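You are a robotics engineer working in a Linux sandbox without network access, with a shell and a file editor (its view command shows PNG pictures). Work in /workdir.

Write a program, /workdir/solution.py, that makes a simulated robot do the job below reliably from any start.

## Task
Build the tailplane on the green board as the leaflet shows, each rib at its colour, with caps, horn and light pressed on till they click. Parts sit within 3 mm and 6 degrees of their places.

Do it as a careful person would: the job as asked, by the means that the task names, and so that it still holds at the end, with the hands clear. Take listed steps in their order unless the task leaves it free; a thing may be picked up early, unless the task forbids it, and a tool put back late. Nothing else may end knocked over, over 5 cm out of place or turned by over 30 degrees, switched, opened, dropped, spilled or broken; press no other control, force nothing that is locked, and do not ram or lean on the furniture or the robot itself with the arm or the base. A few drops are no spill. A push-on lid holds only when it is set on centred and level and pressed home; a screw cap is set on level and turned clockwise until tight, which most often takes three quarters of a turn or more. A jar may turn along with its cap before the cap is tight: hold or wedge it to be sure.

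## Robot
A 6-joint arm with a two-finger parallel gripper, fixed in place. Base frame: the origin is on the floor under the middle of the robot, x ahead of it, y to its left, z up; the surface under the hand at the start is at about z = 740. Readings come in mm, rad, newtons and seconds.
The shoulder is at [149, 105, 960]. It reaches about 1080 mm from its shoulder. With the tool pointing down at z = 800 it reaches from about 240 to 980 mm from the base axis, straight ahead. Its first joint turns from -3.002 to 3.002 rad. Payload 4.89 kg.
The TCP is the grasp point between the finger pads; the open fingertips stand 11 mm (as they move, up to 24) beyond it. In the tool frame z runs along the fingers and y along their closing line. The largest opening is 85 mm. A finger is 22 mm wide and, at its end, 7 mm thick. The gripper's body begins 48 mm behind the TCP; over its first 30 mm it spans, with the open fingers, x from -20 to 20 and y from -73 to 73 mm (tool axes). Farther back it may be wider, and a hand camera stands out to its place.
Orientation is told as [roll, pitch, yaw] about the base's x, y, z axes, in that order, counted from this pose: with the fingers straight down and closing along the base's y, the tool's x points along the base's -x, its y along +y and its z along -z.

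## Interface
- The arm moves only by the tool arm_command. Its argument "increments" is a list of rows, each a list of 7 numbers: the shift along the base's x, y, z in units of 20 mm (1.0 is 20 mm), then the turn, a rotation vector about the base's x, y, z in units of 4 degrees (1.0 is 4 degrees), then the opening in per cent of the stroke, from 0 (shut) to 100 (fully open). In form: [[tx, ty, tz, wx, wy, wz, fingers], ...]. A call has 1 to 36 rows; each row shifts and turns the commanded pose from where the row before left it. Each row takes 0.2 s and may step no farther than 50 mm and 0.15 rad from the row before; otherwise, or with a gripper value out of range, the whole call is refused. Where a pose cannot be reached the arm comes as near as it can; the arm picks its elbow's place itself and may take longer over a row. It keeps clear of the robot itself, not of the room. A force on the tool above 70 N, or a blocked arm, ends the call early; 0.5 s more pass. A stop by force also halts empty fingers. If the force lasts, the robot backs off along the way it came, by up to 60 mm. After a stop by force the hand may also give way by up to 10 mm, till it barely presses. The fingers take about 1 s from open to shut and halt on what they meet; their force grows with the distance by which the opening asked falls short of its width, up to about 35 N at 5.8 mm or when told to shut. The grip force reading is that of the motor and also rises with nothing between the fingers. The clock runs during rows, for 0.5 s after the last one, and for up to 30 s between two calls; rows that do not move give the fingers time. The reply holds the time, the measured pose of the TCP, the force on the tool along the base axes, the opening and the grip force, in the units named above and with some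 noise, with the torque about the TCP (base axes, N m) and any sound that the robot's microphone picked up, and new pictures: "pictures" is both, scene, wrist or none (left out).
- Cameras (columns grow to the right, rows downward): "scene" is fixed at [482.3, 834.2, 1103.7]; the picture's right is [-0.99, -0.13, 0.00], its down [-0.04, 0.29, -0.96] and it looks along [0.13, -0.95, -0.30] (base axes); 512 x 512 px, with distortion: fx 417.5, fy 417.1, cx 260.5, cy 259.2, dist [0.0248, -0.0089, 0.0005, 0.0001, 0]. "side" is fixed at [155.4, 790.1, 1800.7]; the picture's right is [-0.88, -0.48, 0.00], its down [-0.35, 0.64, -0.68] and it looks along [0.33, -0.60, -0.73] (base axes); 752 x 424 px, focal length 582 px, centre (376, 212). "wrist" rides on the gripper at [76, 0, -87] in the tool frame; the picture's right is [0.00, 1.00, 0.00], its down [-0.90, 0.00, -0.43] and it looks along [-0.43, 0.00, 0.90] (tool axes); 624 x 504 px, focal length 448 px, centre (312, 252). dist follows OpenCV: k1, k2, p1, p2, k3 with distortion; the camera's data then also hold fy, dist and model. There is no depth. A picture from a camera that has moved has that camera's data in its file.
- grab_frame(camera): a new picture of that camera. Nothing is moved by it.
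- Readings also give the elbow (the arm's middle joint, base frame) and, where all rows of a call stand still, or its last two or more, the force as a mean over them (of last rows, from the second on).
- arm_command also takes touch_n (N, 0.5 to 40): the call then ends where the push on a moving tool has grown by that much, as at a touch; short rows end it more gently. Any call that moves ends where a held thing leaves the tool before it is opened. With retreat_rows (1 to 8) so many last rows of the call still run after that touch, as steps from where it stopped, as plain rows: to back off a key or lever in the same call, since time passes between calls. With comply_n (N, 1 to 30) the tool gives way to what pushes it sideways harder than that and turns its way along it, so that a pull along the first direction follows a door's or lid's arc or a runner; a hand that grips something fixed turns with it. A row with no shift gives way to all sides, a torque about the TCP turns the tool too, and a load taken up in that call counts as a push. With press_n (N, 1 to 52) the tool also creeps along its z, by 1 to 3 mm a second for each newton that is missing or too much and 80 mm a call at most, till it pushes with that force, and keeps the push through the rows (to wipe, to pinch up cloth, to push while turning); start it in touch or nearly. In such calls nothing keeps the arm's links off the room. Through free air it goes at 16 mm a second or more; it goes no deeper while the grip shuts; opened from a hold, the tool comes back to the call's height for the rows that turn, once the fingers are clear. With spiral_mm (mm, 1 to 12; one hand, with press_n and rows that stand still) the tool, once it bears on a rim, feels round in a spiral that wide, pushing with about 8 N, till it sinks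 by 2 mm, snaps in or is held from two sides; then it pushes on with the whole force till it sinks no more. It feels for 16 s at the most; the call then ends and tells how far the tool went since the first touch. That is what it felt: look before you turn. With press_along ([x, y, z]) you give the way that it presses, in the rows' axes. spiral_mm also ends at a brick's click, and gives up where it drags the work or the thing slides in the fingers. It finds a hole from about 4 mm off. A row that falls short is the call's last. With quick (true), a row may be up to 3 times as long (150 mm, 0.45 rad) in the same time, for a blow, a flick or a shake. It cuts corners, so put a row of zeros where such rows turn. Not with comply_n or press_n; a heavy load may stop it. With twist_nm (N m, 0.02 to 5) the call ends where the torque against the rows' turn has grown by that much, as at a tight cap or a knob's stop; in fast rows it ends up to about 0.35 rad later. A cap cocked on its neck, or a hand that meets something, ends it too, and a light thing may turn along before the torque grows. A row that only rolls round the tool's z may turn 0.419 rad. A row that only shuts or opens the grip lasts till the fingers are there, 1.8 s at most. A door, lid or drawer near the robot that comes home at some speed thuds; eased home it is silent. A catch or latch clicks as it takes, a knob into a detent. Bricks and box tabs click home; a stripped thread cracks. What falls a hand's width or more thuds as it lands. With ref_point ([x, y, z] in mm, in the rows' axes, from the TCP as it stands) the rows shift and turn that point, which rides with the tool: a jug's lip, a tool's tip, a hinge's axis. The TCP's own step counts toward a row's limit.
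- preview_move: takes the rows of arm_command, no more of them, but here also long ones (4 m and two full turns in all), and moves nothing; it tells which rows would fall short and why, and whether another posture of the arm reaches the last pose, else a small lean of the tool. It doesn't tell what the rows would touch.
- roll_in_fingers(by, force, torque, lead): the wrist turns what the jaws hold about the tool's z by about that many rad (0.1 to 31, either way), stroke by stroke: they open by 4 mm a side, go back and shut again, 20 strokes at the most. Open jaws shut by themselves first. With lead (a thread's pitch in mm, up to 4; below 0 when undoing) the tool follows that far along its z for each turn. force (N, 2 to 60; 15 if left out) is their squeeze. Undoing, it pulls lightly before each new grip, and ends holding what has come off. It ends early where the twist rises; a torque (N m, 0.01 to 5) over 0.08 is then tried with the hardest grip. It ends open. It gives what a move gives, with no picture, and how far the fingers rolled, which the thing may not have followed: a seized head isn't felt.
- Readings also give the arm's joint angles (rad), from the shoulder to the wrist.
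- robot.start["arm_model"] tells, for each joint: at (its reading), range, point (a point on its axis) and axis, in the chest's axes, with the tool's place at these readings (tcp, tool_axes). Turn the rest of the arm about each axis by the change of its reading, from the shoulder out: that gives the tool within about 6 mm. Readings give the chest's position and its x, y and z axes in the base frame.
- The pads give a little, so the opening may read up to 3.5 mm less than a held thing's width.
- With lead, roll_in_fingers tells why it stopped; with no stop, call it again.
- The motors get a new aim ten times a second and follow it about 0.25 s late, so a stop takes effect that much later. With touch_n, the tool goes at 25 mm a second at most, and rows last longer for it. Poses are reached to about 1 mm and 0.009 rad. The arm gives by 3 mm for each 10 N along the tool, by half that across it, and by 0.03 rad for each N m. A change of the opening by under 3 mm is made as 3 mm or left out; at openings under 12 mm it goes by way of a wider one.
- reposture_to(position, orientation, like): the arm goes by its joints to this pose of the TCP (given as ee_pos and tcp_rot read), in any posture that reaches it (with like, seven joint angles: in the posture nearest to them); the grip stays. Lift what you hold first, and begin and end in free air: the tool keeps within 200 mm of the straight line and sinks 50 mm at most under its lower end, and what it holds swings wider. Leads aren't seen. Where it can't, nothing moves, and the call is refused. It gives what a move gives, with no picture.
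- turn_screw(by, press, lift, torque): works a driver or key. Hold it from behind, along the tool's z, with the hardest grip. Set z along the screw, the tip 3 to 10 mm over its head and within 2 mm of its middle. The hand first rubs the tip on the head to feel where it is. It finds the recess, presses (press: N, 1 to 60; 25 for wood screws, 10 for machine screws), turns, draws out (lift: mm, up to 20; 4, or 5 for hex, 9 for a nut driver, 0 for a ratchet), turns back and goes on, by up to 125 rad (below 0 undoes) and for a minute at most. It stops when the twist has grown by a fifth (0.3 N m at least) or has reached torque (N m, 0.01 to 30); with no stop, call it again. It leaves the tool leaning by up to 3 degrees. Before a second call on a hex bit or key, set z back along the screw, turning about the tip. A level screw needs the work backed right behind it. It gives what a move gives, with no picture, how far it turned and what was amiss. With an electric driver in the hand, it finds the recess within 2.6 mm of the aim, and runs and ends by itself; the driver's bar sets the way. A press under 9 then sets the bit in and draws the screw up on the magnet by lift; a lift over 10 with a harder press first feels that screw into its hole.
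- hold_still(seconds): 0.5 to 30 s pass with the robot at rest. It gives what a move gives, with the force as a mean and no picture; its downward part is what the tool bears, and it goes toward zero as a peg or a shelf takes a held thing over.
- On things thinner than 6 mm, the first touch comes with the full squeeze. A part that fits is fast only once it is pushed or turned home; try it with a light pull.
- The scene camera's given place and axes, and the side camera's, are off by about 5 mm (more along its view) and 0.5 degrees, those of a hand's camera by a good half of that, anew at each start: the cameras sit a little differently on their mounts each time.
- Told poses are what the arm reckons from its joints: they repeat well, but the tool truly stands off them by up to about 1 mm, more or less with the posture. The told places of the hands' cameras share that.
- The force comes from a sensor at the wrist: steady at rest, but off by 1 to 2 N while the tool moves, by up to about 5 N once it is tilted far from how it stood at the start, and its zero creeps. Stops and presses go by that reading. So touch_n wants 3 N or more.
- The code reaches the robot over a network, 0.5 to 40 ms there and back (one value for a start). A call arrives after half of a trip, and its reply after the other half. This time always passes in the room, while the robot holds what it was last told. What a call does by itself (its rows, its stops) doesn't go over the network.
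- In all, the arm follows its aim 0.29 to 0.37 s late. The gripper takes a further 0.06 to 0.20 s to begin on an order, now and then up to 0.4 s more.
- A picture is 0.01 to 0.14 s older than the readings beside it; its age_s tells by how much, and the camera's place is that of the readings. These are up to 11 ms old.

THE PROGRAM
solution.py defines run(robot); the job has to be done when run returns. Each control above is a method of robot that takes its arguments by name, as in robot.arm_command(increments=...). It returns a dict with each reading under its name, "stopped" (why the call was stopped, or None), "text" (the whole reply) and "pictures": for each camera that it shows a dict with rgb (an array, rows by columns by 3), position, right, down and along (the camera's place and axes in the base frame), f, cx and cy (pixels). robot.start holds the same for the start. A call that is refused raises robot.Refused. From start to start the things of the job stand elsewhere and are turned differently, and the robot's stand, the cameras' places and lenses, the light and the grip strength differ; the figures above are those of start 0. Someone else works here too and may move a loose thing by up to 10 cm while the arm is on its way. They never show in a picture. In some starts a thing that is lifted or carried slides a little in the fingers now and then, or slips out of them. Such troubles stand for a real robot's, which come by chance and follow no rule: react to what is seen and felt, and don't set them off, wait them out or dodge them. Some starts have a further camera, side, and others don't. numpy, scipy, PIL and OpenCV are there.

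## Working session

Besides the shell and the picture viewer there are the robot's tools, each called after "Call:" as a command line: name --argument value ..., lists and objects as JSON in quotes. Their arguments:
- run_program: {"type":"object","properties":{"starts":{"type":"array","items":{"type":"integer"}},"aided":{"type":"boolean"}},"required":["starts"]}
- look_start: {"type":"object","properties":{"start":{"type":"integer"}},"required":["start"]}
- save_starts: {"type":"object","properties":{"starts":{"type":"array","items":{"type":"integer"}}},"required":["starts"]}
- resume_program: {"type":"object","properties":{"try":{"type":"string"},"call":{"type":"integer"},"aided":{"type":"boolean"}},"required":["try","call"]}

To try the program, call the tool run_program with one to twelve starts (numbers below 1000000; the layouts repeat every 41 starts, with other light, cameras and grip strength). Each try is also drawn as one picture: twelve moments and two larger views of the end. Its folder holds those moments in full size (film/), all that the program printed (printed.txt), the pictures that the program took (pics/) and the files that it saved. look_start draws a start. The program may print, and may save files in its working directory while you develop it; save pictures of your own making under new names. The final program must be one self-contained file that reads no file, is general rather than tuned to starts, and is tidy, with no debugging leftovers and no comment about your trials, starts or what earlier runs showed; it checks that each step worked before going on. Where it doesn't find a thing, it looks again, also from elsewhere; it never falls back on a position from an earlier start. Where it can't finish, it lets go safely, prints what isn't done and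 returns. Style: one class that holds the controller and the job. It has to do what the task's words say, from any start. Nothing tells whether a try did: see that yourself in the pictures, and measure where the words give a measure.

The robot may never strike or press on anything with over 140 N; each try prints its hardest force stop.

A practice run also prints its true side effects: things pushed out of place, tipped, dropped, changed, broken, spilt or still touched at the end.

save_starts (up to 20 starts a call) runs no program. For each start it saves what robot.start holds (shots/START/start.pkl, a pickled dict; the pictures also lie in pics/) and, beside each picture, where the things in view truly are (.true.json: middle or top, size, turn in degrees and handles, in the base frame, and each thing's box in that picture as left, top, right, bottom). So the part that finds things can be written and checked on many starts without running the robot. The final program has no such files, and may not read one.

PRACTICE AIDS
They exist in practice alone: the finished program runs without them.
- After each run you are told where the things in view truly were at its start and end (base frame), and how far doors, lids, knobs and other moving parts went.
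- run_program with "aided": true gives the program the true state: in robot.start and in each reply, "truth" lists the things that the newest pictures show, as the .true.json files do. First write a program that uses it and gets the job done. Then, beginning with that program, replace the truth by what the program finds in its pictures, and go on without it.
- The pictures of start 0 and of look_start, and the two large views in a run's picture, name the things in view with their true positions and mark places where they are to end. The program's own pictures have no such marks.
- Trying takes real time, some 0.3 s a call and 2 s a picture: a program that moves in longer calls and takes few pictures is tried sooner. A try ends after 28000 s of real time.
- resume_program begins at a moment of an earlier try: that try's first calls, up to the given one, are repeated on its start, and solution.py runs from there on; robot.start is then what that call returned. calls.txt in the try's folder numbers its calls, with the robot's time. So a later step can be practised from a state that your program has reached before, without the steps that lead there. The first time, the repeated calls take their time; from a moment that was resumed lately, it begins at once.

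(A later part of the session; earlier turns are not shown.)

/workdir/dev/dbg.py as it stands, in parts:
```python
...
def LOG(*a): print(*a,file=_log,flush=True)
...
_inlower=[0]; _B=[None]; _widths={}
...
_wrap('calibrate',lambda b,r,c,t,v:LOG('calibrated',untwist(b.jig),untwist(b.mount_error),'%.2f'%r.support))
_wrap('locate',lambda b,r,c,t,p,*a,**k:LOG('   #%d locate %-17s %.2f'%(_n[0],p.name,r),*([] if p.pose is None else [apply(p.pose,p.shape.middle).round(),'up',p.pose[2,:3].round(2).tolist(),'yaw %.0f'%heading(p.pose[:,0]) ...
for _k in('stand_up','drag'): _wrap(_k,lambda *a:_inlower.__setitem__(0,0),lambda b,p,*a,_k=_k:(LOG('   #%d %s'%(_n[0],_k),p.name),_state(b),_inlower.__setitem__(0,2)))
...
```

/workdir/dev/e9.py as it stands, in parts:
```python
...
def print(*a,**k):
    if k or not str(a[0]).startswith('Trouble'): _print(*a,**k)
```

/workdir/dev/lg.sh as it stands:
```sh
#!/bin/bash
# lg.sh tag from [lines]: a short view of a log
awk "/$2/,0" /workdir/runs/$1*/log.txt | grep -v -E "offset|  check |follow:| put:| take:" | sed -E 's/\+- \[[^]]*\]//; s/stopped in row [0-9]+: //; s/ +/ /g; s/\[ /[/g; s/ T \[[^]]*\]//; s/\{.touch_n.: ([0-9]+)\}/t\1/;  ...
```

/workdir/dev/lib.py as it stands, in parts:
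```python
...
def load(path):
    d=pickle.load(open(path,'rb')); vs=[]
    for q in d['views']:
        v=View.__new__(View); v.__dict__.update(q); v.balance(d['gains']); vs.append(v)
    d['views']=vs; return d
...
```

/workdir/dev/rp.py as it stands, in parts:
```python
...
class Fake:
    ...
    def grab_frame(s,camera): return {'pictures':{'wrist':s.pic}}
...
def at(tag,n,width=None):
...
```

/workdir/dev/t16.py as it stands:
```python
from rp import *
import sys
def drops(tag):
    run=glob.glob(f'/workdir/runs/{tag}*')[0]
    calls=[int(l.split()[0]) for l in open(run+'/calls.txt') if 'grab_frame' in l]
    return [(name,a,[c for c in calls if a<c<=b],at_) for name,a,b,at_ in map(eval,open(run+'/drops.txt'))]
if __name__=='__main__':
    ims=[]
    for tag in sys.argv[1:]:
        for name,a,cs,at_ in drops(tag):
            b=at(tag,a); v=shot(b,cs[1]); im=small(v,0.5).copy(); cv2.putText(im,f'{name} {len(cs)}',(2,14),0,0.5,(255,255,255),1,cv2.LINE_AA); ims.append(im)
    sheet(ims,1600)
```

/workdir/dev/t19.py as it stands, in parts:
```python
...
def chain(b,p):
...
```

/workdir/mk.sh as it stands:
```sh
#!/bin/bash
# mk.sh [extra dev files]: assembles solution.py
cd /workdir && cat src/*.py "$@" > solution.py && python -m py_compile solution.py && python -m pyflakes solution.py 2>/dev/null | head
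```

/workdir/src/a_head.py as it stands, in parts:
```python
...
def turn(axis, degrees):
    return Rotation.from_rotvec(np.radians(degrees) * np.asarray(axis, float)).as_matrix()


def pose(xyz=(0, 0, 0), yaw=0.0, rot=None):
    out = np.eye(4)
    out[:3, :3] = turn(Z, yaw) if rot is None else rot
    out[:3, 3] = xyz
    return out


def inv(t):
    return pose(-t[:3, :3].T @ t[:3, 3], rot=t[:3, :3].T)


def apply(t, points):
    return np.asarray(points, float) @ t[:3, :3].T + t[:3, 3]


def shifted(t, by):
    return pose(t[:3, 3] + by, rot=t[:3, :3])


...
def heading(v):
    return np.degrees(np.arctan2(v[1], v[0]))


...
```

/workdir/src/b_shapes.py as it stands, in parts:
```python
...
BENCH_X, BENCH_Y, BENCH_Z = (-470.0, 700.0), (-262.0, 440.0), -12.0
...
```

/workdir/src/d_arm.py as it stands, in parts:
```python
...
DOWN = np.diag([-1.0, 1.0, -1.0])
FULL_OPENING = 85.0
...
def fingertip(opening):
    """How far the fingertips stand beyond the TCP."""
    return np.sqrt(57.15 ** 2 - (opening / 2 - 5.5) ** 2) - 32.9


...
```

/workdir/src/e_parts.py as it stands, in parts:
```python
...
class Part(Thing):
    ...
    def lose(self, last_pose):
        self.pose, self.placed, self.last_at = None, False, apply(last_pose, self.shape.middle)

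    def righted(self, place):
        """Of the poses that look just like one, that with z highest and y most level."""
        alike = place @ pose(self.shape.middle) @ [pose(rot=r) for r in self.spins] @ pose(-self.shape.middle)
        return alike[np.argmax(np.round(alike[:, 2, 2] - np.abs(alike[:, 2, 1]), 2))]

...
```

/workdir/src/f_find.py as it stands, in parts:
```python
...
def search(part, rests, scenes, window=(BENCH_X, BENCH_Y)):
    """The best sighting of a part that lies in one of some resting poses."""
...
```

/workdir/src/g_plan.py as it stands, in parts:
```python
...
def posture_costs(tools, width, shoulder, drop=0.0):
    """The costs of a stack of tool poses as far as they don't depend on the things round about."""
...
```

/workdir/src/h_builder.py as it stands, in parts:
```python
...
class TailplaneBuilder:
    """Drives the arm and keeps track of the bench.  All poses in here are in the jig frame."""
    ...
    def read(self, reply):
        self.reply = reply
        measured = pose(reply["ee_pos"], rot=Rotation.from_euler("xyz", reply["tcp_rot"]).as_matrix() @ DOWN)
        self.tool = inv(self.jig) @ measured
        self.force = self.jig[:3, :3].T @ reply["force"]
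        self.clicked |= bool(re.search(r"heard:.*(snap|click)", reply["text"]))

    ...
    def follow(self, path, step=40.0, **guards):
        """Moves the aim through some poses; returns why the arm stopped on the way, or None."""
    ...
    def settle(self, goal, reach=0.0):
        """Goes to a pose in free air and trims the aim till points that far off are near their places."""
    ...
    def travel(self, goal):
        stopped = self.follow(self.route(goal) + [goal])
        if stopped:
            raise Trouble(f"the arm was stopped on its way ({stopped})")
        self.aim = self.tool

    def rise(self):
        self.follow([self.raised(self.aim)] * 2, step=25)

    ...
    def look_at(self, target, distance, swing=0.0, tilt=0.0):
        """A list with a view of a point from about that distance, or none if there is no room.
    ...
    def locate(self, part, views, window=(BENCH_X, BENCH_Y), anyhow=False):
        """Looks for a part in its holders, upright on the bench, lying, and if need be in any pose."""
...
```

```bash
cd /workdir && grep -n -A9 "stand_up" runs/017_start*/log.txt | cut -c1-220 | head -60; ls runs/017_start3 | head -50; cat dev/lib.py dev/ed.py
```

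```text
runs/017_start3/log.txt:174:   #258 stand_up red rib
runs/017_start3/log.txt-175-      #259 {} tcp [  62.7 -222.    36. ] F [0.1 0.1 0.5] T [2. 2. 6.] w 85.2  
runs/017_start3/log.txt-176-      #260 {} tcp [  62.7 -220.9   20.2] F [0.2 0.3 0.2] T [-2.  4.  3.] w 85.2  
runs/017_start3/log.txt-177-      #261 {'touch_n': 7} tcp [  62.5 -220.7    0.7] F [0.  0.2 0.5] T [0. 2. 2.] w 85.2  
runs/017_start3/log.txt-178-      #262 {'touch_n': 7} tcp [  88.1 -220.8    0.7] F [-1.8 -0.1  0.2] T [-0. -2.  2.] w 85.2 stopped in row 12: touch 
runs/017_start3/log.txt-179-      #263 {} tcp [ 116.9 -220.4   36.8] F [ 0.2  0.1 -0.5] T [3. 5. 2.] w 85.2  
runs/017_start3/log.txt-180-      #264 {} tcp [ 116.4 -220.4  104.3] F [ 0.2 -0.  -0.7] T [4. 2. 5.] w 85.2  
runs/017_start3/log.txt-181-   find_again red rib [  41.  -203.    -8.9]
runs/017_start3/log.txt-182-   #272 locate red rib           0.66 [  76. -205.   10.] up [0.08, 0.02, 1.0] yaw 90 12s
runs/017_start3/log.txt-183-== red rib (after #272, t=818)
--
runs/017_start3/log.txt:250:   #410 stand_up white rib
runs/017_start3/log.txt-251-      #411 {} tcp [  63.2 -207.3   35.3] F [-0.2  0.2 -0.4] T [-1. -1.  2.] w 85.2  
runs/017_start3/log.txt-252-      #412 {} tcp [  62.9 -208.8   20.7] F [0.1 0.2 0.2] T [-1.  1.  2.] w 85.2  
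runs/017_start3/log.txt-253-      #413 {'touch_n': 7} tcp [  62.8 -208.8    1.5] F [-0.1  0.4  0. ] T [-3.  0.  3.] w 85.2  
runs/017_start3/log.txt-254-      #414 {'touch_n': 7} tcp [  87.9 -208.3    0.2] F [-1.6  0.3  0.1] T [ 1. -2.  0.] w 85.2 stopped in row 12: touch 
runs/017_start3/log.txt-255-      #415 {} tcp [ 116.2 -208.3   35. ] F [-0.4  0.1 -0.8] T [ 1. -5.  2.] w 85.2  
runs/017_start3/log.txt-256-      #416 {} tcp [ 116.1 -208.2  104. ] F [-0.1  0.1 -0.3] T [ 2. -2. -2.] w 85.2  
runs/017_start3/log.txt-257-   find_again white rib [  41.  -203.    -8.9]
runs/017_start3/log.txt-258-   #424 locate white rib         0.71 [  77. -203.   11.] up [0.08, 0.03, 1.0] yaw 90 12s
runs/017_start3/log.txt-259-== white rib (after #424, t=1130)
--
runs/017_start5/log.txt:125:   #268 stand_up green rib
runs/017_start5/log.txt-126-      #269 {} tcp [ -62.8 -215.4   35.1] F [-0.5  0.   0.8] T [ 3. -9.  2.] w 85.2  
runs/017_start5/log.txt-127-      #270 {} tcp [ -62.1 -216.7   21.1] F [-0.2  0.3  0.3] T [-2. -7.  1.] w 85.2  
runs/017_start5/log.txt-128-      #271 {'touch_n': 7} tcp [ -62.1 -216.9    1. ] F [-0.3 -0.3  0.4] T [ 6. -6.  3.] w 85.2  
runs/017_start5/log.txt-129-      #272 {'touch_n': 7} tcp [ -88.8 -216.3    1.6] F [ 1.5 -0.   0.2] T [ 3. -0.  0.] w 85.2 stopped in row 12: touch 
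runs/017_start5/log.txt-130-      #273 {} tcp [-116.6 -216.5   38.1] F [-0.3  0.2  0. ] T [-1. -5.  0.] w 85.2  
runs/017_start5/log.txt-131-      #274 {} tcp [-116.6 -216.5  105. ] F [-0.  -0.1 -0.1] T [ 3. -3. -1.] w 85.2  
runs/017_start5/log.txt-132-   find_again green rib [ -41.  -203.    -8.9]
runs/017_start5/log.txt-133-   #282 locate green rib         0.73 [ -62. -203.   -9.] up [-0.0, 1.0, -0.0] yaw 88 3s
runs/017_start5/log.txt-134-== green rib (after #282, t=724)
--
runs/017_start5/log.txt:141:   #298 stand_up green rib
runs/017_start5/log.txt-142-      #299 {} tcp [ -62.7 -216.    35.8] F [0.2 0.1 0.5] T [ 1.  2. -1.] w 85.2  
runs/017_start5/log.txt-143-      #300 {} tcp [ -62.7 -216.    20.8] F [-0.  -0.3  0.4] T [ 7. -2. -1.] w 85.2  
runs/017_start5/log.txt-144-      #301 {'touch_n': 7} tcp [ -62.7 -216.     1.3] F [-0.1 -0.1  0.7] T [ 3. -3.  1.] w 85.2  
runs/017_start5/log.txt-145-      #302 {'touch_n': 7} tcp [ -88.8 -215.9    1.5] F [ 1.2 -0.4  0. ] T [10.  1. -1.] w 85.2 stopped in row 12: touch 
runs/017_start5/log.txt-146-      #303 {} tcp [-117.  -215.7   37.7] F [ 0.   0.3 -0.3] T [-1.  0. -1.] w 85.2  
runs/017_start5/log.txt-147-      #304 {} tcp [-116.8 -215.8  105.1] F [-0.1 -0.1 -0.4] T [ 2. -5. -1.] w 85.2  
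runs/017_start5/log.txt-148-   find_again green rib [ -41.  -203.    -8.9]
runs/017_start5/log.txt-149-   #312 locate green rib         0.74 [ -62. -203.   -9.] up [-0.0, 1.0, -0.0] yaw 88 3s
runs/017_start5/log.txt-150-== green rib (after #312, t=791)
--
runs/017_start5/log.txt:157:   #327 stand_up green rib
runs/017_start5/log.txt-158-      #328 {} tcp [ -62.  -215.8   36.3] F [-0.1 -0.1  0.8] T [ 3. -3.  1.] w 85.2  
runs/017_start5/log.txt-159-      #329 {} tcp [ -62.5 -216.6   20.9] F [ 0.1 -0.   0.9] T [ 2. -0.  1.] w 85.2  
runs/017_start5/log.txt-160-      #330 {'touch_n': 7} tcp [ -62.8 -216.5    1. ] F [ 0.1 -0.1  1.1] T [ 3. -0.  0.] w 85.2  
runs/017_start5/log.txt-161-      #331 {'touch_n': 7} tcp [ -88.7 -216.6    1.2] F [ 1.5 -0.5  0.3] T [7. 4. 0.] w 85.2 stopped in row 12: touch 
runs/017_start5/log.txt-162-      #332 {} tcp [-116.5 -217.2   37.7] F [ 0.2  0.1 -0.3] T [ 1.  1. -1.] w 85.2  
runs/017_start5/log.txt-163-      #333 {} tcp [-116.7 -216.9  105.7] F [ 0.2  0.3 -0.6] T [-1.  0. -2.] w 85.2  
runs/017_start5/log.txt-164-   find_again green rib [ -41.  -203.    -8.9]
runs/017_start5/log.txt-165-   #341 locate green rib         0.73 [ -60. -204.   -9.] up [-0.0, 1.0, -0.0] yaw 87 4s
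runs/017_start5/log.txt-166-== green rib (after #341, t=857)
--
runs/017_start5/log.txt:226:   #452 stand_up white rib
runs/017_start5/log.txt-227-      #453 {} tcp [ -62.5 -208.    35.9] F [-0.2  0.7  0.1] T [-7. -2. -1.] w 85.2  
runs/017_start5/log.txt-228-      #454 {} tcp [ -61.8 -208.6   20.8] F [-0.4  0.3  0.3] T [-2. -7. -1.] w 85.2  
runs/017_start5/log.txt-229-      #455 {'touch_n': 7} tcp [ -61.7 -208.5    0.3] F [0.2 0.2 0.3] T [ 0.  1. -2.] w 85.2  
runs/017_start5/log.txt-230-      #456 {'touch_n': 7} tcp [ -88.5 -208.4    0.6] F [1.9 0.5 0. ] T [-6.  8. -5.] w 85.2 stopped in row 12: touch 
calls.txt
film
film.png
fits
log.txt
pics
printed.txt
solution.py
start.pkl
state029.pkl
state038.pkl
state055.pkl
state070.pkl
state079.pkl
state087.pkl
state091.pkl
state100.pkl
state104.pkl
state112.pkl
state116.pkl
state125.pkl
state129.pkl
state137.pkl
state141.pkl
state149.pkl
state153.pkl
state161.pkl
state165.pkl
state173.pkl
state177.pkl
state185.pkl
state189.pkl
state197.pkl
state201.pkl
state209.pkl
state219.pkl
state228.pkl
state236.pkl
state258.pkl
state264.pkl
state272.pkl
state289.pkl
state305.pkl
state314.pkl
state322.pkl
state338.pkl
state354.pkl
state370.pkl
state381.pkl
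state389.pkl
import glob,pickle,time
exec(''.join(open(f).read() for f in sorted(glob.glob('/workdir/src/*.py'))))
def overlay(view,items,zoom=2,crop=True,gain=1.3,pad=25):
    im=np.clip(255*(view.rgb[...,::-1]/255.)**(1/gain),0,255).astype(np.uint8)
    im=cv2.resize(im,None,fx=zoom,fy=zoom,interpolation=cv2.INTER_CUBIC); allp=[]
    for o in items:
        for p,d in zip(o.pixels,o.distinct):
            q=(p+0.5)*zoom-0.5; allp.append(q)
            cv2.circle(im,tuple(np.round(q*16).astype(int).tolist()),12,(255,0,255) if d else (255,128,0),-1,cv2.LINE_AA,4)
    if crop and allp:
        a=np.maximum(np.min(allp,0)-pad,0).astype(int); b=(np.max(allp,0)+pad).astype(int); im=im[a[1]:b[1],a[0]:b[0]]
    return im[::-1,::-1].copy()
def sheet(ims,width=1800,name='/tmp/m.png'):
    rows=[[]]
    for i in ims:
        if rows[-1] and sum(j.shape[1]+3 for j in rows[-1])+i.shape[1]>width: rows.append([])
        rows[-1].append(i)
    R=[]
    for r in rows:
        h=max(i.shape[0] for i in r); R.append(np.hstack([np.pad(i,((0,h-i.shape[0]+3),(0,3),(0,0))) for i in r]))
    w=max(r.shape[1] for r in R)
    cv2.imwrite(name,np.vstack([np.pad(r,((0,0),(0,w-r.shape[1]),(0,0))) for r in R]))
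np.set_printoptions(precision=2,suppress=True,linewidth=150)
def load(path):
    d=pickle.load(open(path,'rb')); vs=[]
    for q in d['views']:
        v=View.__new__(View); v.__dict__.update(q); v.balance(d['gains']); vs.append(v)
    d['views']=vs; return d
def small(v,f=0.6):
    im=v.rgb[...,::-1].copy(); im[v.hand]//=2
    return cv2.resize(im,None,fx=f,fy=f,interpolation=cv2.INTER_AREA)[::-1,::-1]
def sub(path,old,new,count=1):
    path='/workdir/src/'+path if '/' not in path else path
    s=open(path).read(); assert s.count(old)>=1,(path,old); assert count!=1 or s.count(old)==1,('ambiguous',old); open(path,'w').write(s.replace(old,new))
def between(path,start,end,new):
    path='/workdir/src/'+path if '/' not in path else path
    s=open(path).read(); a=s.index(start); b=s.index(end,a+1); open(path,'w').write(s[:a]+new+s[b:])
```

```bash
cd /workdir && cat dev/e8.py; ls dev/e*.py; sed -n 1,12p runs/017_start3/calls.txt; cat dev/t18.py
```

```text
# drops parts on purpose, without picking them up again
import random as _random
def _drop(b,plan,share):
    part=b.held; hover=b.raised(plan.goal@inv(b.in_hand)); path=b.route(hover)
    poses=[b.aim]
    for g in path:
        s=poses[-1]; c=difference(s,g); n=int(max(np.linalg.norm(c[:3])/40,np.linalg.norm(c[3:])/7.5))+1
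        poses+=[moved(s,c*(i+1)/n) for i in range(n)]
    k=max(2,int(share*(len(poses)-1))); poses=(poses+[poses[-1]]*3)[max(0,k+3-36):k+4]
    if np.linalg.norm((poses[0]-b.aim)[:3,3])>1: b.follow([poses[0]])
    ch=[difference(b.jig@p,b.jig@q) for p,q in zip(poses,poses[1:])]
    rows=[[*c[:3]/20,*c[3:]/4,0.0 if i<len(ch)-4 else min(100,(b.reply['width']+14)/0.85)] for i,c in enumerate(ch)]
    b.opening=rows[-1][-1]*0.85; b.read(b.robot.arm_command(increments=np.array(rows).tolist())); b.aim=poses[-1]
    b.held=None; part.lose(poses[-3]@b.in_hand); LOG('   FORCED DROP',part.name,'%.2f'%share,part.last_at)
def _build(b):
    b.prepare(); rng=_random.Random(int(b.robot.start['ee_pos'][0]*10)); x=b.jig[0,3]
    K=0 if x<730 else 5 if x<800 else 13
    for p in b.parts[:K]: b.mount_part(p)
    rest=b.parts[K:]; rng.shuffle(rest); ribs=0
    for p in rest:
        ribs+='rib' in p.name
        if 'rib' in p.name and ribs>3: continue
        try:
            plan=b.take(p); _drop(b,plan,rng.choice([0.1,0.3,0.6,0.8,0.9,1.0]))
        except Trouble as e:
            if b.held: b.held=None; b.set_opening(60)
            b.rise(); continue
        _state(b); n=_n[0]
        b.look_round(np.r_[p.last_at[:2],0],310+0.3*p.shape.length)
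        print(repr((p.name,n,_n[0],p.last_at.round().tolist())),file=open('drops.txt','a'))
TailplaneBuilder.build=_build
dev/e1.py
dev/e2.py
dev/e3.py
dev/e4.py
dev/e5.py
dev/e6.py
dev/e7.py
dev/e8.py
dev/e9.py
dev/ed.py
1 2.4 s arm_command
2 6.2 s arm_command
3 6.2 s grab_frame
4 9.8 s arm_command
5 9.8 s grab_frame
6 12.0 s arm_command
7 12.0 s grab_frame
8 18.7 s arm_command
9 18.7 s grab_frame
10 22.7 s arm_command
11 22.7 s grab_frame
12 27.3 s arm_command
from rp import *
import sys
def grabs(tag,a,b):
    run=glob.glob(f'/workdir/runs/{tag}*')[0]
    return [c for c in (int(l.split()[0]) for l in open(run+'/calls.txt') if 'grab_frame' in l) if a<c<=b]
def crop(v,p,r=110,z=1.8):
    c=np.clip(v.project(np.array([p],float))[0].astype(int),r,np.array(v.size[::-1])-r)
    im=np.clip(255*(v.rgb[...,::-1]/255.)**0.77,0,255).astype(np.uint8)[c[1]-r:c[1]+r,c[0]-r:c[0]+r]
    return cv2.resize(im,None,fx=z,fy=z,interpolation=cv2.INTER_CUBIC)[::-1,::-1]
if __name__=='__main__':
    ims=[]
    for tag,a,e,p in (('016_start2',191,200,(-265,-120,10)),('016_start0',212,221,(-100,-70,20))):
        b=at(tag,a+1); ims+=[crop(shot(b,c),p) for c in grabs(tag,a,e)]
    sheet(ims,1600)
```

```bash
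cd /workdir && cat > dev/res.py <<'EOF'
"""res.py tag call: writes dev/st.py, which lets a resumed program start from the builder's state"""
import sys,glob,pickle,base64,numpy as np
tag,n=sys.argv[1],int(sys.argv[2]); run=glob.glob(f'/workdir/runs/{tag}*')[0]
start=pickle.load(open(run+'/start.pkl','rb'))
f=[f for f in sorted(glob.glob(run+'/state*.pkl')) if int(f[-7:-4])<=n][-1]; print(f)
st=pickle.load(open(f,'rb')); st['arm']={k:start[k] for k in('arm_model','chest position')}; st['n']=n; st['pos0']=start['ee_pos']
open('/workdir/dev/st.py','w').write('''
import base64 as _b64
_ST=_pickle.loads(_b64.b64decode(%r))
_init0=TailplaneBuilder.__init__
def _init1(b,robot):
    robot.start=dict(robot.start,**_ST['arm']); robot.start['pictures']=robot.r.grab_frame(camera='wrist')['pictures']; _n[0]=_ST['n']+1
    _init0(b,robot); b.jig,b.gains,b.mount,b.mount_error,b.leaflet.pose=(_ST[k] for k in('jig','gains','mount','err','leaflet')); b.room.pose=np.eye(4)
    for p,(q,ok) in zip(b.parts,_ST['parts']): p.pose,p.placed=q,ok
    b.read(robot.start); b.aim=b.tool; b.opening=85.0; b.P={p.name:p for p in b.parts}
TailplaneBuilder.__init__=_init1
TailplaneBuilder.prepare=lambda b:None
''' % base64.b64encode(pickle.dumps(st)))
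EOF
cat > dev/x1.py <<'EOF'

def _roll(b,part,wall,pre,end):
    thickness, height = np.ptp(part.shape.corners, axis=0)[1:]
    along = apply(inv(wall.foot) @ part.pose, X * part.grips[1].best)[0]
    spot, away = (along, height - FULL_OPENING / 2, fingertip(FULL_OPENING) + 2.2), wall.foot[:3, 1]
    tools = np.array([wall.foot @ pose(spot, rot=turn(Z, yaw) @ DOWN) for yaw in (0, 180)])
    tool = tools[posture_costs(tools, FULL_OPENING, b.shoulder).argmin()]
    start = shifted(tool, away * (wall.gap + 4))
    b.opening = FULL_OPENING
    b.travel(shifted(start, 35 * Z)); b.settle(shifted(start, 20 * Z)); _inlower[0]=2
    b.follow([start, start], step=5, touch_n=7)
    b.follow([shifted(tool, -4 * away)] * 2, step=3, touch_n=7)
    radius, contact = height - 2.2, b.tool
    arc = [shifted(contact, away * ((thickness - 2.2) * np.sin(a) + (radius-pre) * np.cos(a) - height)
                   + Z * ((radius-pre) * np.sin(a) + 2.2 * np.cos(a) - 2.2)) for a in np.radians(np.linspace(0, end, 21))]
    b.follow([arc[0]]*2)
    for k in range(0,20,4): b.follow(arc[k+1:k+5], step=3)
    b.follow([shifted(arc[-1], 8 * Z)], step=3); _inlower[0]=0
    b.rise()
def _topple(b,part,wall):
    away=wall.foot[:3,1]; tool=b.aim.copy(); mid=apply(part.pose,part.shape.middle)
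    tool[:3,3]=mid*(1,1,0)+Z*(BENCH_Z+26+fingertip(0))-away*24; b.opening=0.0
    b.travel(shifted(tool,30*Z)); b.follow([tool,shifted(tool,away*28)],step=4); b.rise()
def _build(b):
    p=b.P['green rib']; wall=p.walls[0]
    for pre,end in ((1.5,84),(2.5,84),(2,80),(1.0,84),(3.5,84),(2,88)):
        LOG('--- pre',pre,end); _roll(b,p,wall,pre,end); p.lose(p.pose)
        spot=np.array([-65,-203,0.]); views=b.look_at(spot,300,-120,5)+b.look_at(spot,300,0,10)+b.look_at(spot,300,120,5)
        b.locate(p,views,[(-200,50),(-262,-100)],True)
        if p.pose[2,2]>0.9:
            _topple(b,p,wall); p.lose(p.pose); b.locate(p,b.look_at(spot,300,0,10)+b.look_at(spot,300,120,5),[(-200,50),(-262,-100)])
TailplaneBuilder.build=_build
EOF
python dev/res.py 017_start5 268 && ./mk.sh dev/dbg.py dev/st.py dev/x1.py
```

```text
/workdir/runs/017_start5/state268.pkl
```

Call:
resume_program --try "017_start5" --call 268

```text
start 5: the program ran to its end; ended at 1094 s after 145 calls; force stops 0; side effects: none; picture: runs/018_start5/film.png
truly, at the start (base frame, mm): main spar middle [595.0, -150.0, 758.0], turned -90.0 degrees; hinge spar middle [639.0, -150.0, 758.0], turned -90.0 degrees; red rib middle [676.0, 204.0, 761.0], turned -90.0 degrees; yellow rib middle [674.0, 93.0, 761.0], turned -90.0 degrees; green rib middle [671.0, 278.0, 761.0], turned -90.0 degrees; blue rib middle [669.0, 167.0, 761.0], turned -90.0 degrees; black rib middle [666.0, 241.0, 761.0], turned -90.0 degrees; white rib middle [664.0, 130.0, 761.0], turned -90.0 degrees; root block middle [875.0, 187.0, 757.0], turned -98.0 degrees; tip block middle [940.0, 275.0, 760.0], turned 72.0 degrees; hinge bracket middle [848.0, 130.0, 754.0], turned -90.0 degrees; hinge bracket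 middle [855.0, 93.0, 754.0], turned 94.0 degrees; elevator middle [846.0, -568.0, 746.0], turned 7.0 degrees; stringer middle [867.0, -373.0, 745.0], turned -1.0 degrees; stringer middle [808.0, -438.0, 745.0], turned -1.0 degrees; leading edge rod middle [790.0, -481.0, 750.0], turned 0.0 degrees
truly, at the end (base frame, mm): main spar middle [840.0, -150.0, 766.0], turned -90.0 degrees; hinge spar middle [770.0, -149.0, 766.0], turned -90.0 degrees; red rib middle [832.0, -22.0, 775.0], turned -90.0 degrees; yellow rib middle [829.0, -73.0, 775.0], turned -90.0 degrees; green rib middle [603.0, -89.0, 743.0], turned 46.0 degrees; blue rib middle [669.0, 167.0, 761.0], turned -90.0 degrees; black rib middle [666.0, 241.0, 761.0], turned -90.0 degrees; white rib middle [664.0, 130.0, 761.0], turned -90.0 degrees; root block middle [875.0, 187.0, 757.0], turned -98.0 degrees; tip block middle [940.0, 275.0, 760.0], turned 72.0 degrees; hinge bracket middle [848.0, 130.0, 754.0], turned -90.0 degrees; hinge bracket middle [855.0, 96.0, 754.0], turned 90.0 degrees; elevator middle [846.0, -568.0, 746.0], turned 7.0 degrees; stringer middle [867.0, -373.0, 745.0], turned -1.0 degrees; stringer middle [808.0, -438.0, 745.0], turned -1.0 degrees; leading edge rod middle [790.0, -481.0, 750.0], turned 0.0 degrees
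Not in place: green rib, blue rib, black rib, white rib, root block, tip block, root bracket, tip bracket, elevator, root cap, tip cap, front stringer, rear stringer, leading edge rod, light, horn.
```

```bash
cd /workdir; dev/lg.sh 018 'pre' 90 130 | grep -v -E "w 85.2 *$" ; dev/lg.sh 018 'pre' 36 100 | grep "85.2" | cut -d']' -f1,2
```

```text
--- pre 1.5 84
 #273 t7 tcp [-88.6 -216.1 1.1] F [1.5 -0.4 0.1] w 85.2 touch 
 #275 {} tcp [-90. -215.9 10.5] F [8.4 -0.5 1.7] w 85.7 
 #276 {} tcp [-93.9 -215.9 18.9] F [4.4 -0.4 2.4] w 85.7 
 #287 locate green rib 0.70 [-77. -202. 5.] up [0.0, 0.0, 1.0] yaw 90
 #294 locate green rib 0.80 [-60. -203. -9.] up [-0.0, 1.0, -0.0] yaw 88
--- pre 2.5 84
 #297 t7 tcp [-62.7 -215.5 0.7] F [0.1 0.2 0.5] w 84.7 
 #298 t7 tcp [-88.8 -215. 1.3] F [2. -0.1 0.1] w 85.2 touch 
 #299 {} tcp [-89.3 -214.8 2.8] F [14.5 -2. 0.8] w 85.7 
 #300 {} tcp [-90.6 -214.7 10.7] F [9.5 -0.5 2.6] w 85.7 
 #301 {} tcp [-94.7 -214.4 18.8] F [5.9 -1. 3.6] w 85.7 
 #304 {} tcp [-116. -214.1 30.6] F [0.4 -0.1 5.1] w 85.7 
 #305 {} tcp [-115.9 -214.9 36.9] F [-0.1 0.3 -0.5] w 84.7 
 #312 locate green rib 0.70 [-77. -202. 5.] up [0.0, -0.0, 1.0] yaw 90
 #319 locate green rib 0.78 [-61. -203. -9.] up [-0.0, 1.0, -0.0] yaw 88
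--- pre 2 80
 #323 t7 tcp [-88.6 -214.2 1.5] F [2. 0.1 0.3] w 85.2 touch 
 #324 {} tcp [-88.9 -213.9 1.7] F [12.1 -2.7 0.3] w 85.7 
 #325 {} tcp [-90.1 -213.3 10.9] F [6.8 -2.2 1.9] w 85.7 
 #326 {} tcp [-93.8 -213.1 18.6] F [4.6 0.1 2.6] w 85.7 
 #327 {} tcp [-98.9 -213.1 24.5] F [3.6 -0.9 3.4] w 85.7 
 #337 locate green rib 0.78 [-60. -202. -9.] up [-0.0, 1.0, 0.0] yaw 88
--- pre 1.0 84
 #341 t7 tcp [-88.7 -214.1 1.6] F [1.6 0.1 -0.5] w 85.2 touch 
 #342 {} tcp [-89. -213.8 2.8] F [9.8 -0.4 -0.4] w 85.7 
 #355 locate green rib 0.72 [-77. -202. 5.] up [0.0, 0.0, 1.0] yaw 90
 #362 locate green rib 0.77 [-58. -202. -9.] up [-0.0, 1.0, -0.0] yaw 89
--- pre 3.5 84
 #366 t7 tcp [-88.7 -215. 0.9] F [1.4 0.5 -0.1] w 85.2 touch 
 #367 {} tcp [-89.1 -214.9 1.6] F [15.8 0.2 0.2] w 85.7 
 #368 {} tcp [-90.5 -215.1 10.5] F [11.4 0.1 2.5] w 85.7 
 #369 {} tcp [-94.2 -214.9 18.2] F [7.8 0.4 4.6] w 85.7 
 #370 {} tcp [-100.3 -215. 24.4] F [5.8 0.2 5.7] w 85.7 
 #371 {} tcp [-107. -214.7 28.6] F [2.7 0.1 5.9] w 85.7 
 #372 {} tcp [-115.7 -214.6 29.8] F [0.2 0.4 5.6] w 85.9 
 #380 locate green rib 0.69 [-77. -201. 5.] up [0.0, -0.0, 1.0] yaw 90
 #387 locate green rib 0.77 [-61. -202. -9.] up [-0.0, 1.0, -0.0] yaw 88
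--- pre 2 88
 #390 t7 tcp [-62.5 -214.6 0.6] F [-0.3 0.3 0.7] w 84.7 
 #391 t7 tcp [-88.5 -214.2 1.3] F [1.9 0.1 0.5] w 85.2 touch 
 #392 {} tcp [-88.9 -214. 2. ] F [10.7 -0.3 0.3] w 85.7 
 #393 {} tcp [-90.2 -214. 11.2] F [8.4 -0. 2.2] w 85.7 
 #397 {} tcp [-118.2 -213.7 31. ] F [0.1 -0.3 4.4] w 85.7 
 #398 {} tcp [-118.4 -214.8 37.3] F [-0.1 0.8 -0.3] w 84.7 
 #405 locate green rib 0.70 [-77. -201. 5.] up [0.0, -0.0, 1.0] yaw 90
 #412 locate green rib 0.81 [-61. -202. -9.] up [-0.0, 1.0, -0.0] yaw 88
end #413 cpu 64
 #272 t7 tcp [-62.6 -216.1 0.6] F [-0.2 -0.3 0.4
 #273 t7 tcp [-88.6 -216.1 1.1] F [1.5 -0.4 0.1
 #274 {} tcp [-88.9 -216. 1.5] F [10.7 -0.7 0.3
 #277 {} tcp [-99.5 -215.9 25.1] F [3.3 -0.2 2.7
 #278 {} tcp [-107. -215.6 29.5] F [1.9 -0.3 3.9
 #279 {} tcp [-115.5 -215.9 31.5] F [0.7 0.8 4.8
 #280 {} tcp [-115.7 -216.1 37.8] F [-0.2 -0.1 -0.5
 #298 t7 tcp [-88.8 -215. 1.3] F [2. -0.1 0.1
 #302 {} tcp [-100.4 -214.3 24.7] F [4. -0.5 3.8
 #303 {} tcp [-107.6 -214.2 28.8] F [1.8 -0.1 4.2
 #322 t7 tcp [-62.5 -215. 1. ] F [-0.4 0. 0.3
 #323 t7 tcp [-88.6 -214.2 1.5] F [2. 0.1 0.3
 #328 {} tcp [-105.4 -212.9 29.1] F [1.9 -0. 3.5
 #329 {} tcp [-112.9 -212.9 31.2] F [1.2 -0.7 4.5
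 #330 {} tcp [-113.8 -213.2 37.1] F [-0.7 0.4 -0.4
```

```bash
cd /workdir/dev && cat t17.py; python - <<'EOF'
import pickle
d=pickle.load(open('hunt_015_start10.pkl','rb')); print(type(d), list(d)[:3] if isinstance(d,dict) else d[:1])
EOF
```

```text
from t16 import *
import re
def outl(b,p,q,vs):
    return [overlay(v,[Outline(v,p.shape,inv(v.camera)@q,c)],zoom=1.5 if p.shape.length<200 else 1,pad=20) for v,c in b.scenes(vs,p)]
pat=sys.argv[1]; ims=[]
for tag in sys.argv[2:]:
    cf=f'/workdir/dev/hunt_{tag}.pkl'; known=pickle.load(open(cf,'rb')) if os.path.exists(cf) else {}
    done=[]
    for name,a,cs,at_ in drops(tag):
        b=at(tag,a); p=b.P[name]
        for k in done:
            if known.get(k) is not None: b.P[k].pose=known[k]
        done.append(name)
        if not re.search(pat,name): continue
        vs=[shot(b,c) for c in cs]; t0=time.time(); r=130+0.5*p.shape.length
        w=((max(at_[0]-r,BENCH_X[0]),at_[0]+r),(max(at_[1]-r,BENCH_Y[0]),at_[1]+r))
        s=hunt(p.shape,b.scenes(vs,p),b.obstacles(p),w,b.rng); known[name]=s.pose if s.merit>0.3 else None
        if s.pose is None: print(tag,name,'NONE'); continue
        print('%s %-17s sup %.2f col %.2f'%(tag[4:],name,s.support,s.colour),apply(s.pose,p.shape.middle).round(),'up',s.pose[2,:3].round(2),'%.0fs'%(time.time()-t0),flush=True)
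        o=[i for i in outl(b,p,s.pose,vs) if i.size<600000][:2]
        if o: cv2.putText(o[0],name,(2,14),0,0.45,(255,255,255),1,cv2.LINE_AA)
        ims+=o
        pickle.dump(known,open(cf,'wb'))
sheet(ims,1600,'/tmp/m_%s.png'%sys.argv[2])
<class 'dict'> ['black rib', 'light', 'root block']
```

```bash
cd /workdir/dev && cat t16.py && cat > t20.py <<'EOF'
from t16 import *
from t19 import chain
pat=sys.argv[1]
for tag in sys.argv[2:]:
    known=pickle.load(open(f'/workdir/dev/hunt_{tag}.pkl','rb'))
    for name,a,cs,at_ in drops(tag):
        if not re.search(pat,name) or known.get(name) is None: continue
        b=at(tag,a); p=b.P[name]; k=b.parts.index(p)
        for q in b.parts[:k]: 
            if q.step<p.step and not q.placed: q.pose=None
        p.pose=p.righted(known[name])
        print(tag[4:],name,apply(p.pose,p.shape.middle).round(),'up',p.pose[2,:3].round(2),'yaw %.0f'%heading(p.pose[:,0]),chain(b,p).replace('\n       ',''),flush=True)
EOF
(python t20.py . 015_start10 016_start0 > /tmp/a.txt 2>&1 & python t20.py . 015_start9 015_start4 016_start2 > /tmp/b.txt 2>&1; wait); cat /tmp/a.txt /tmp/b.txt | sed -E 's/ +/ /g; s/tip\[[^]]*\] //g; s/lean //g' | cut -c1-230
```

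```text
from rp import *
import sys
def drops(tag):
    run=glob.glob(f'/workdir/runs/{tag}*')[0]
    calls=[int(l.split()[0]) for l in open(run+'/calls.txt') if 'grab_frame' in l]
    return [(name,a,[c for c in calls if a<c<=b],at_) for name,a,b,at_ in map(eval,open(run+'/drops.txt'))]
if __name__=='__main__':
    ims=[]
    for tag in sys.argv[1:]:
        for name,a,cs,at_ in drops(tag):
            b=at(tag,a); v=shot(b,cs[1]); im=small(v,0.5).copy(); cv2.putText(im,f'{name} {len(cs)}',(2,14),0,0.5,(255,255,255),1,cv2.LINE_AA); ims.append(im)
    sheet(ims,1600)
start10 black rib [-356. -103. 6.] up [ 0.01 -1. 0.04] yaw 87 [9 ax2 w34/39 2>0 -> up[0, -1, 0] at[41, -203]] 4s
start10 light [138. 18. 9.] up [-1. -0.04 -0.03] yaw -145 [12 ax2 w19/28 3>0 -> up[-1, 0, 0] at[286, -22]] [17 ax1 w18/32 60>30 -> SEAT] 68s
start10 root block [-262. 65. 0.] up [-0. -1. 0.04] yaw 79 [19 ax2 w34/48 20>70 -> up[1, 0, 0] at[-230, -226]] [24 ax1 w20/34 70>20 -> SEAT] 13s
start10 root cap [ 233. -189. -4.] up [0.11 0. 0.99] yaw -135 [2 ax1 w16/30 6>0 -> SEAT] 1s
start10 horn [ 352. -212. 18.] up [ 0.02 -0.01 1. ] yaw 90 [0 ax1 w6/20 1>0 -> SEAT] 1s
start10 leading edge rod [-1. 85. 16.] up [-0.06 -0.03 1. ] yaw -6 [4 ax1 w12/26 4>0 -> SEAT] 1s
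start10 tip bracket [145. 19. 19.] up [-0.26 0.36 -0.9 ] yaw -97 [18 ax1 w18/32 32>50 -> up[-1, 0, 0] at[-2, -202]] [22 ax1 w18/32 60>30 -> SEAT] 21s
start10 elevator [487. 102. -3.] up [-0.01 -0.05 1. ] yaw 78 [1 ax1 w48/62 3>0 -> SEAT] 1s
start10 front stringer [ 0. 38. 38.] up [-0.01 -0.15 0.99] yaw 2 [4 ax1 w10/24 9>0 -> SEAT] 1s
start10 tip cap [ 33. -80. 9.] up [ 0.94 -0.01 -0.35] yaw 94 [2 ax1 w16/30 11>10 -> up[1, 0, 0] at[214, -238]] [18 ax1 w16/30 60>30 -> SEAT] 24s
start10 root bracket [-276. -35. -1.] up [0.01 1. 0.01] yaw -7 [36 ax0 w32/37 59>30 -> SEAT] 3s
start10 rear stringer [283. 6. -7.] up [0. 0.06 1. ] yaw -89 [5 ax1 w10/24 4>0 -> SEAT] 1s
start10 white rib [-99. -48. 35.] up [0.12 0.01 0.99] yaw 90 [1 ax1 w6/15 7>0 -> SEAT] 1s
start10 blue rib [ 0. 5. 42.] up [0.18 0.98 0.04] yaw 90 [12 ax2 w34/66 20>0 skew -> up[0, 1, 0] at[-41, -203]] 9s
start0 root bracket [-98. -40. 37.] up [ 0.58 -0.77 0.26] yaw 34 [15 ax2 w18/32 23>20 -> up[0, -1, 0] at[10, -202]] [34 ax0 w32/46 60>30 -> SEAT] 23s
start9 red rib [-142. -6. 4.] up [0. 1. 0.02] yaw 82 [9 ax2 w34/48 1>0 -> up[0, 1, 0] at[-41, -203]] 3s
start9 tip bracket [107. -45. 20.] up [-0.17 -0.05 0.98] yaw 77 [2 ax1 w18/32 10>0 -> SEAT] 1s
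start9 root cap [-127. -74. 8.] up [ 0.55 -0. -0.83] yaw 77 [16 ax1 w16/25 19>50 -> up[1, -1, 0] at[-2, -202]] [18 ax1 w16/30 60>30 -> SEAT] 22s
start9 elevator [ 84. -15. 20.] up [-0.06 0.01 1. ] yaw 35 [1 ax1 w48/62 3>0 -> SEAT] 1s
start9 root block [-391. 134. -2.] up [0. 1. 0.] yaw -83 [19 ax2 w34/48 40>50 -> up[1, 0, 0] at[-314, -10]] [18 ax1 w20/34 50>40 -> SEAT] 13s
start9 horn [ 181. -223. -2.] up [-0.97 0.01 -0.25] yaw 32 [31 ax1 w6/20 44>60 -> SEAT] 5s
start9 green rib [-397. -110. 19.] up [0. 0.01 1. ] yaw 89 [4 ax1 w6/20 0>0 -> SEAT] 1s
start9 light [200. -27. 9.] up [-0.99 -0.04 0.11] yaw -159 [19 ax1 w18/32 44>40 -> SEAT] 2s
start9 tip block [ 8. 72. 25.] up [-0.01 -1. -0.01] yaw 63 [24 ax2 w34/48 30>60 -> up[1, 0, 0] at[-2, -190]] [15 ax1 w51/65 70>20 -> SEAT] 6s
start9 hinge spar [ -6. -13. 25.] up [-0.09 0.97 -0.24] yaw -178 [7 ax2 w28/42 15>0 -> up[0, 1, 0] at[0, -6]] 6s
start9 root bracket [-252. 113. -3.] up [-0. 1. 0.01] yaw 164 [40 ax0 w32/46 19>70 -> SEAT] 3s
start9 main spar [ 1. -2. 40.] up [-0.09 0.92 0.38] yaw -179 [9 ax2 w28/42 23>0 -> up[0, 1, 0] at[0, 6]] 7s
start9 leading edge rod [375. -21. -6.] up [-0. 0.04 1. ] yaw 96 [4 ax1 w12/26 2>0 -> SEAT] 1s
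start9 front stringer [276. 25. -3.] up [-0. -0.18 0.98] yaw -106 [5 ax1 w10/24 10>0 -> SEAT] 1s
start9 rear stringer [ 38. -38. 32.] up [-0.01 -0.05 1. ] yaw -1 [4 ax1 w10/24 3>0 -> SEAT] 1s
start4 front stringer [136. 91. 23.] up [-0.2 -0.57 0.8 ] yaw 42 [16 ax1 w10/24 35>10 -> SEAT] 1s
start4 rear stringer [ 52. -48. 41.] up [0.06 0.68 0.73] yaw 153 NO WAY 4s
start4 root cap [ 179. -209. -4.] up [-0.99 -0.04 -0.17] yaw -168 [1 ax1 w16/30 10>0 -> up[-1, 0, 0] at[-2, -202]] [21 ax1 w16/30 60>30 -> up[0, 0, 1] at[-2, -202]] [2 ax1 w16/30 0>0 -> SEAT] 50s
start4 tip cap [ 102. -126. -4.] up [ 1. -0.02 0.01] yaw -133 [15 ax2 w16/21 1>0 -> up[1, 0, 0] at[-2, -202]] [21 ax1 w16/30 60>30 -> up[0, 0, 1] at[-2, -202]] [2 ax1 w16/30 0>0 -> SEAT] 56s
start4 horn [ 220. -186. -4.] up [ 0.12 0.96 -0.24] yaw -128 [6 ax0 w24/38 8>2 -> up[0, 1, 0] at[214, -226]] [21 ax0 w24/38 52>50 -> up[0, 0, 1] at[214, -226]] [0 ax1 w6/20 0>0 -> SEAT] 8s
start4 leading edge rod [171. 104. 24.] up [0.22 0.03 0.98] yaw -140 [6 ax1 w12/26 13>0 -> SEAT] 1s
start4 light [553. -87. -3.] up [0.98 0. 0.19] yaw 10 [20 ax1 w18/32 59>20 -> SEAT] 5s
start2 white rib [-277. -120. 6.] up [ 0. -1. -0.03] yaw 85 [7 ax2 w34/48 2>0 -> up[0, -1, 0] at[41, -203]] 1s
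start2 white rib [-277. -120. 6.] up [ 0. -1. -0.03] yaw 85 [7 ax2 w34/48 2>0 -> up[0, -1, 0] at[41, -203]] 1s
```

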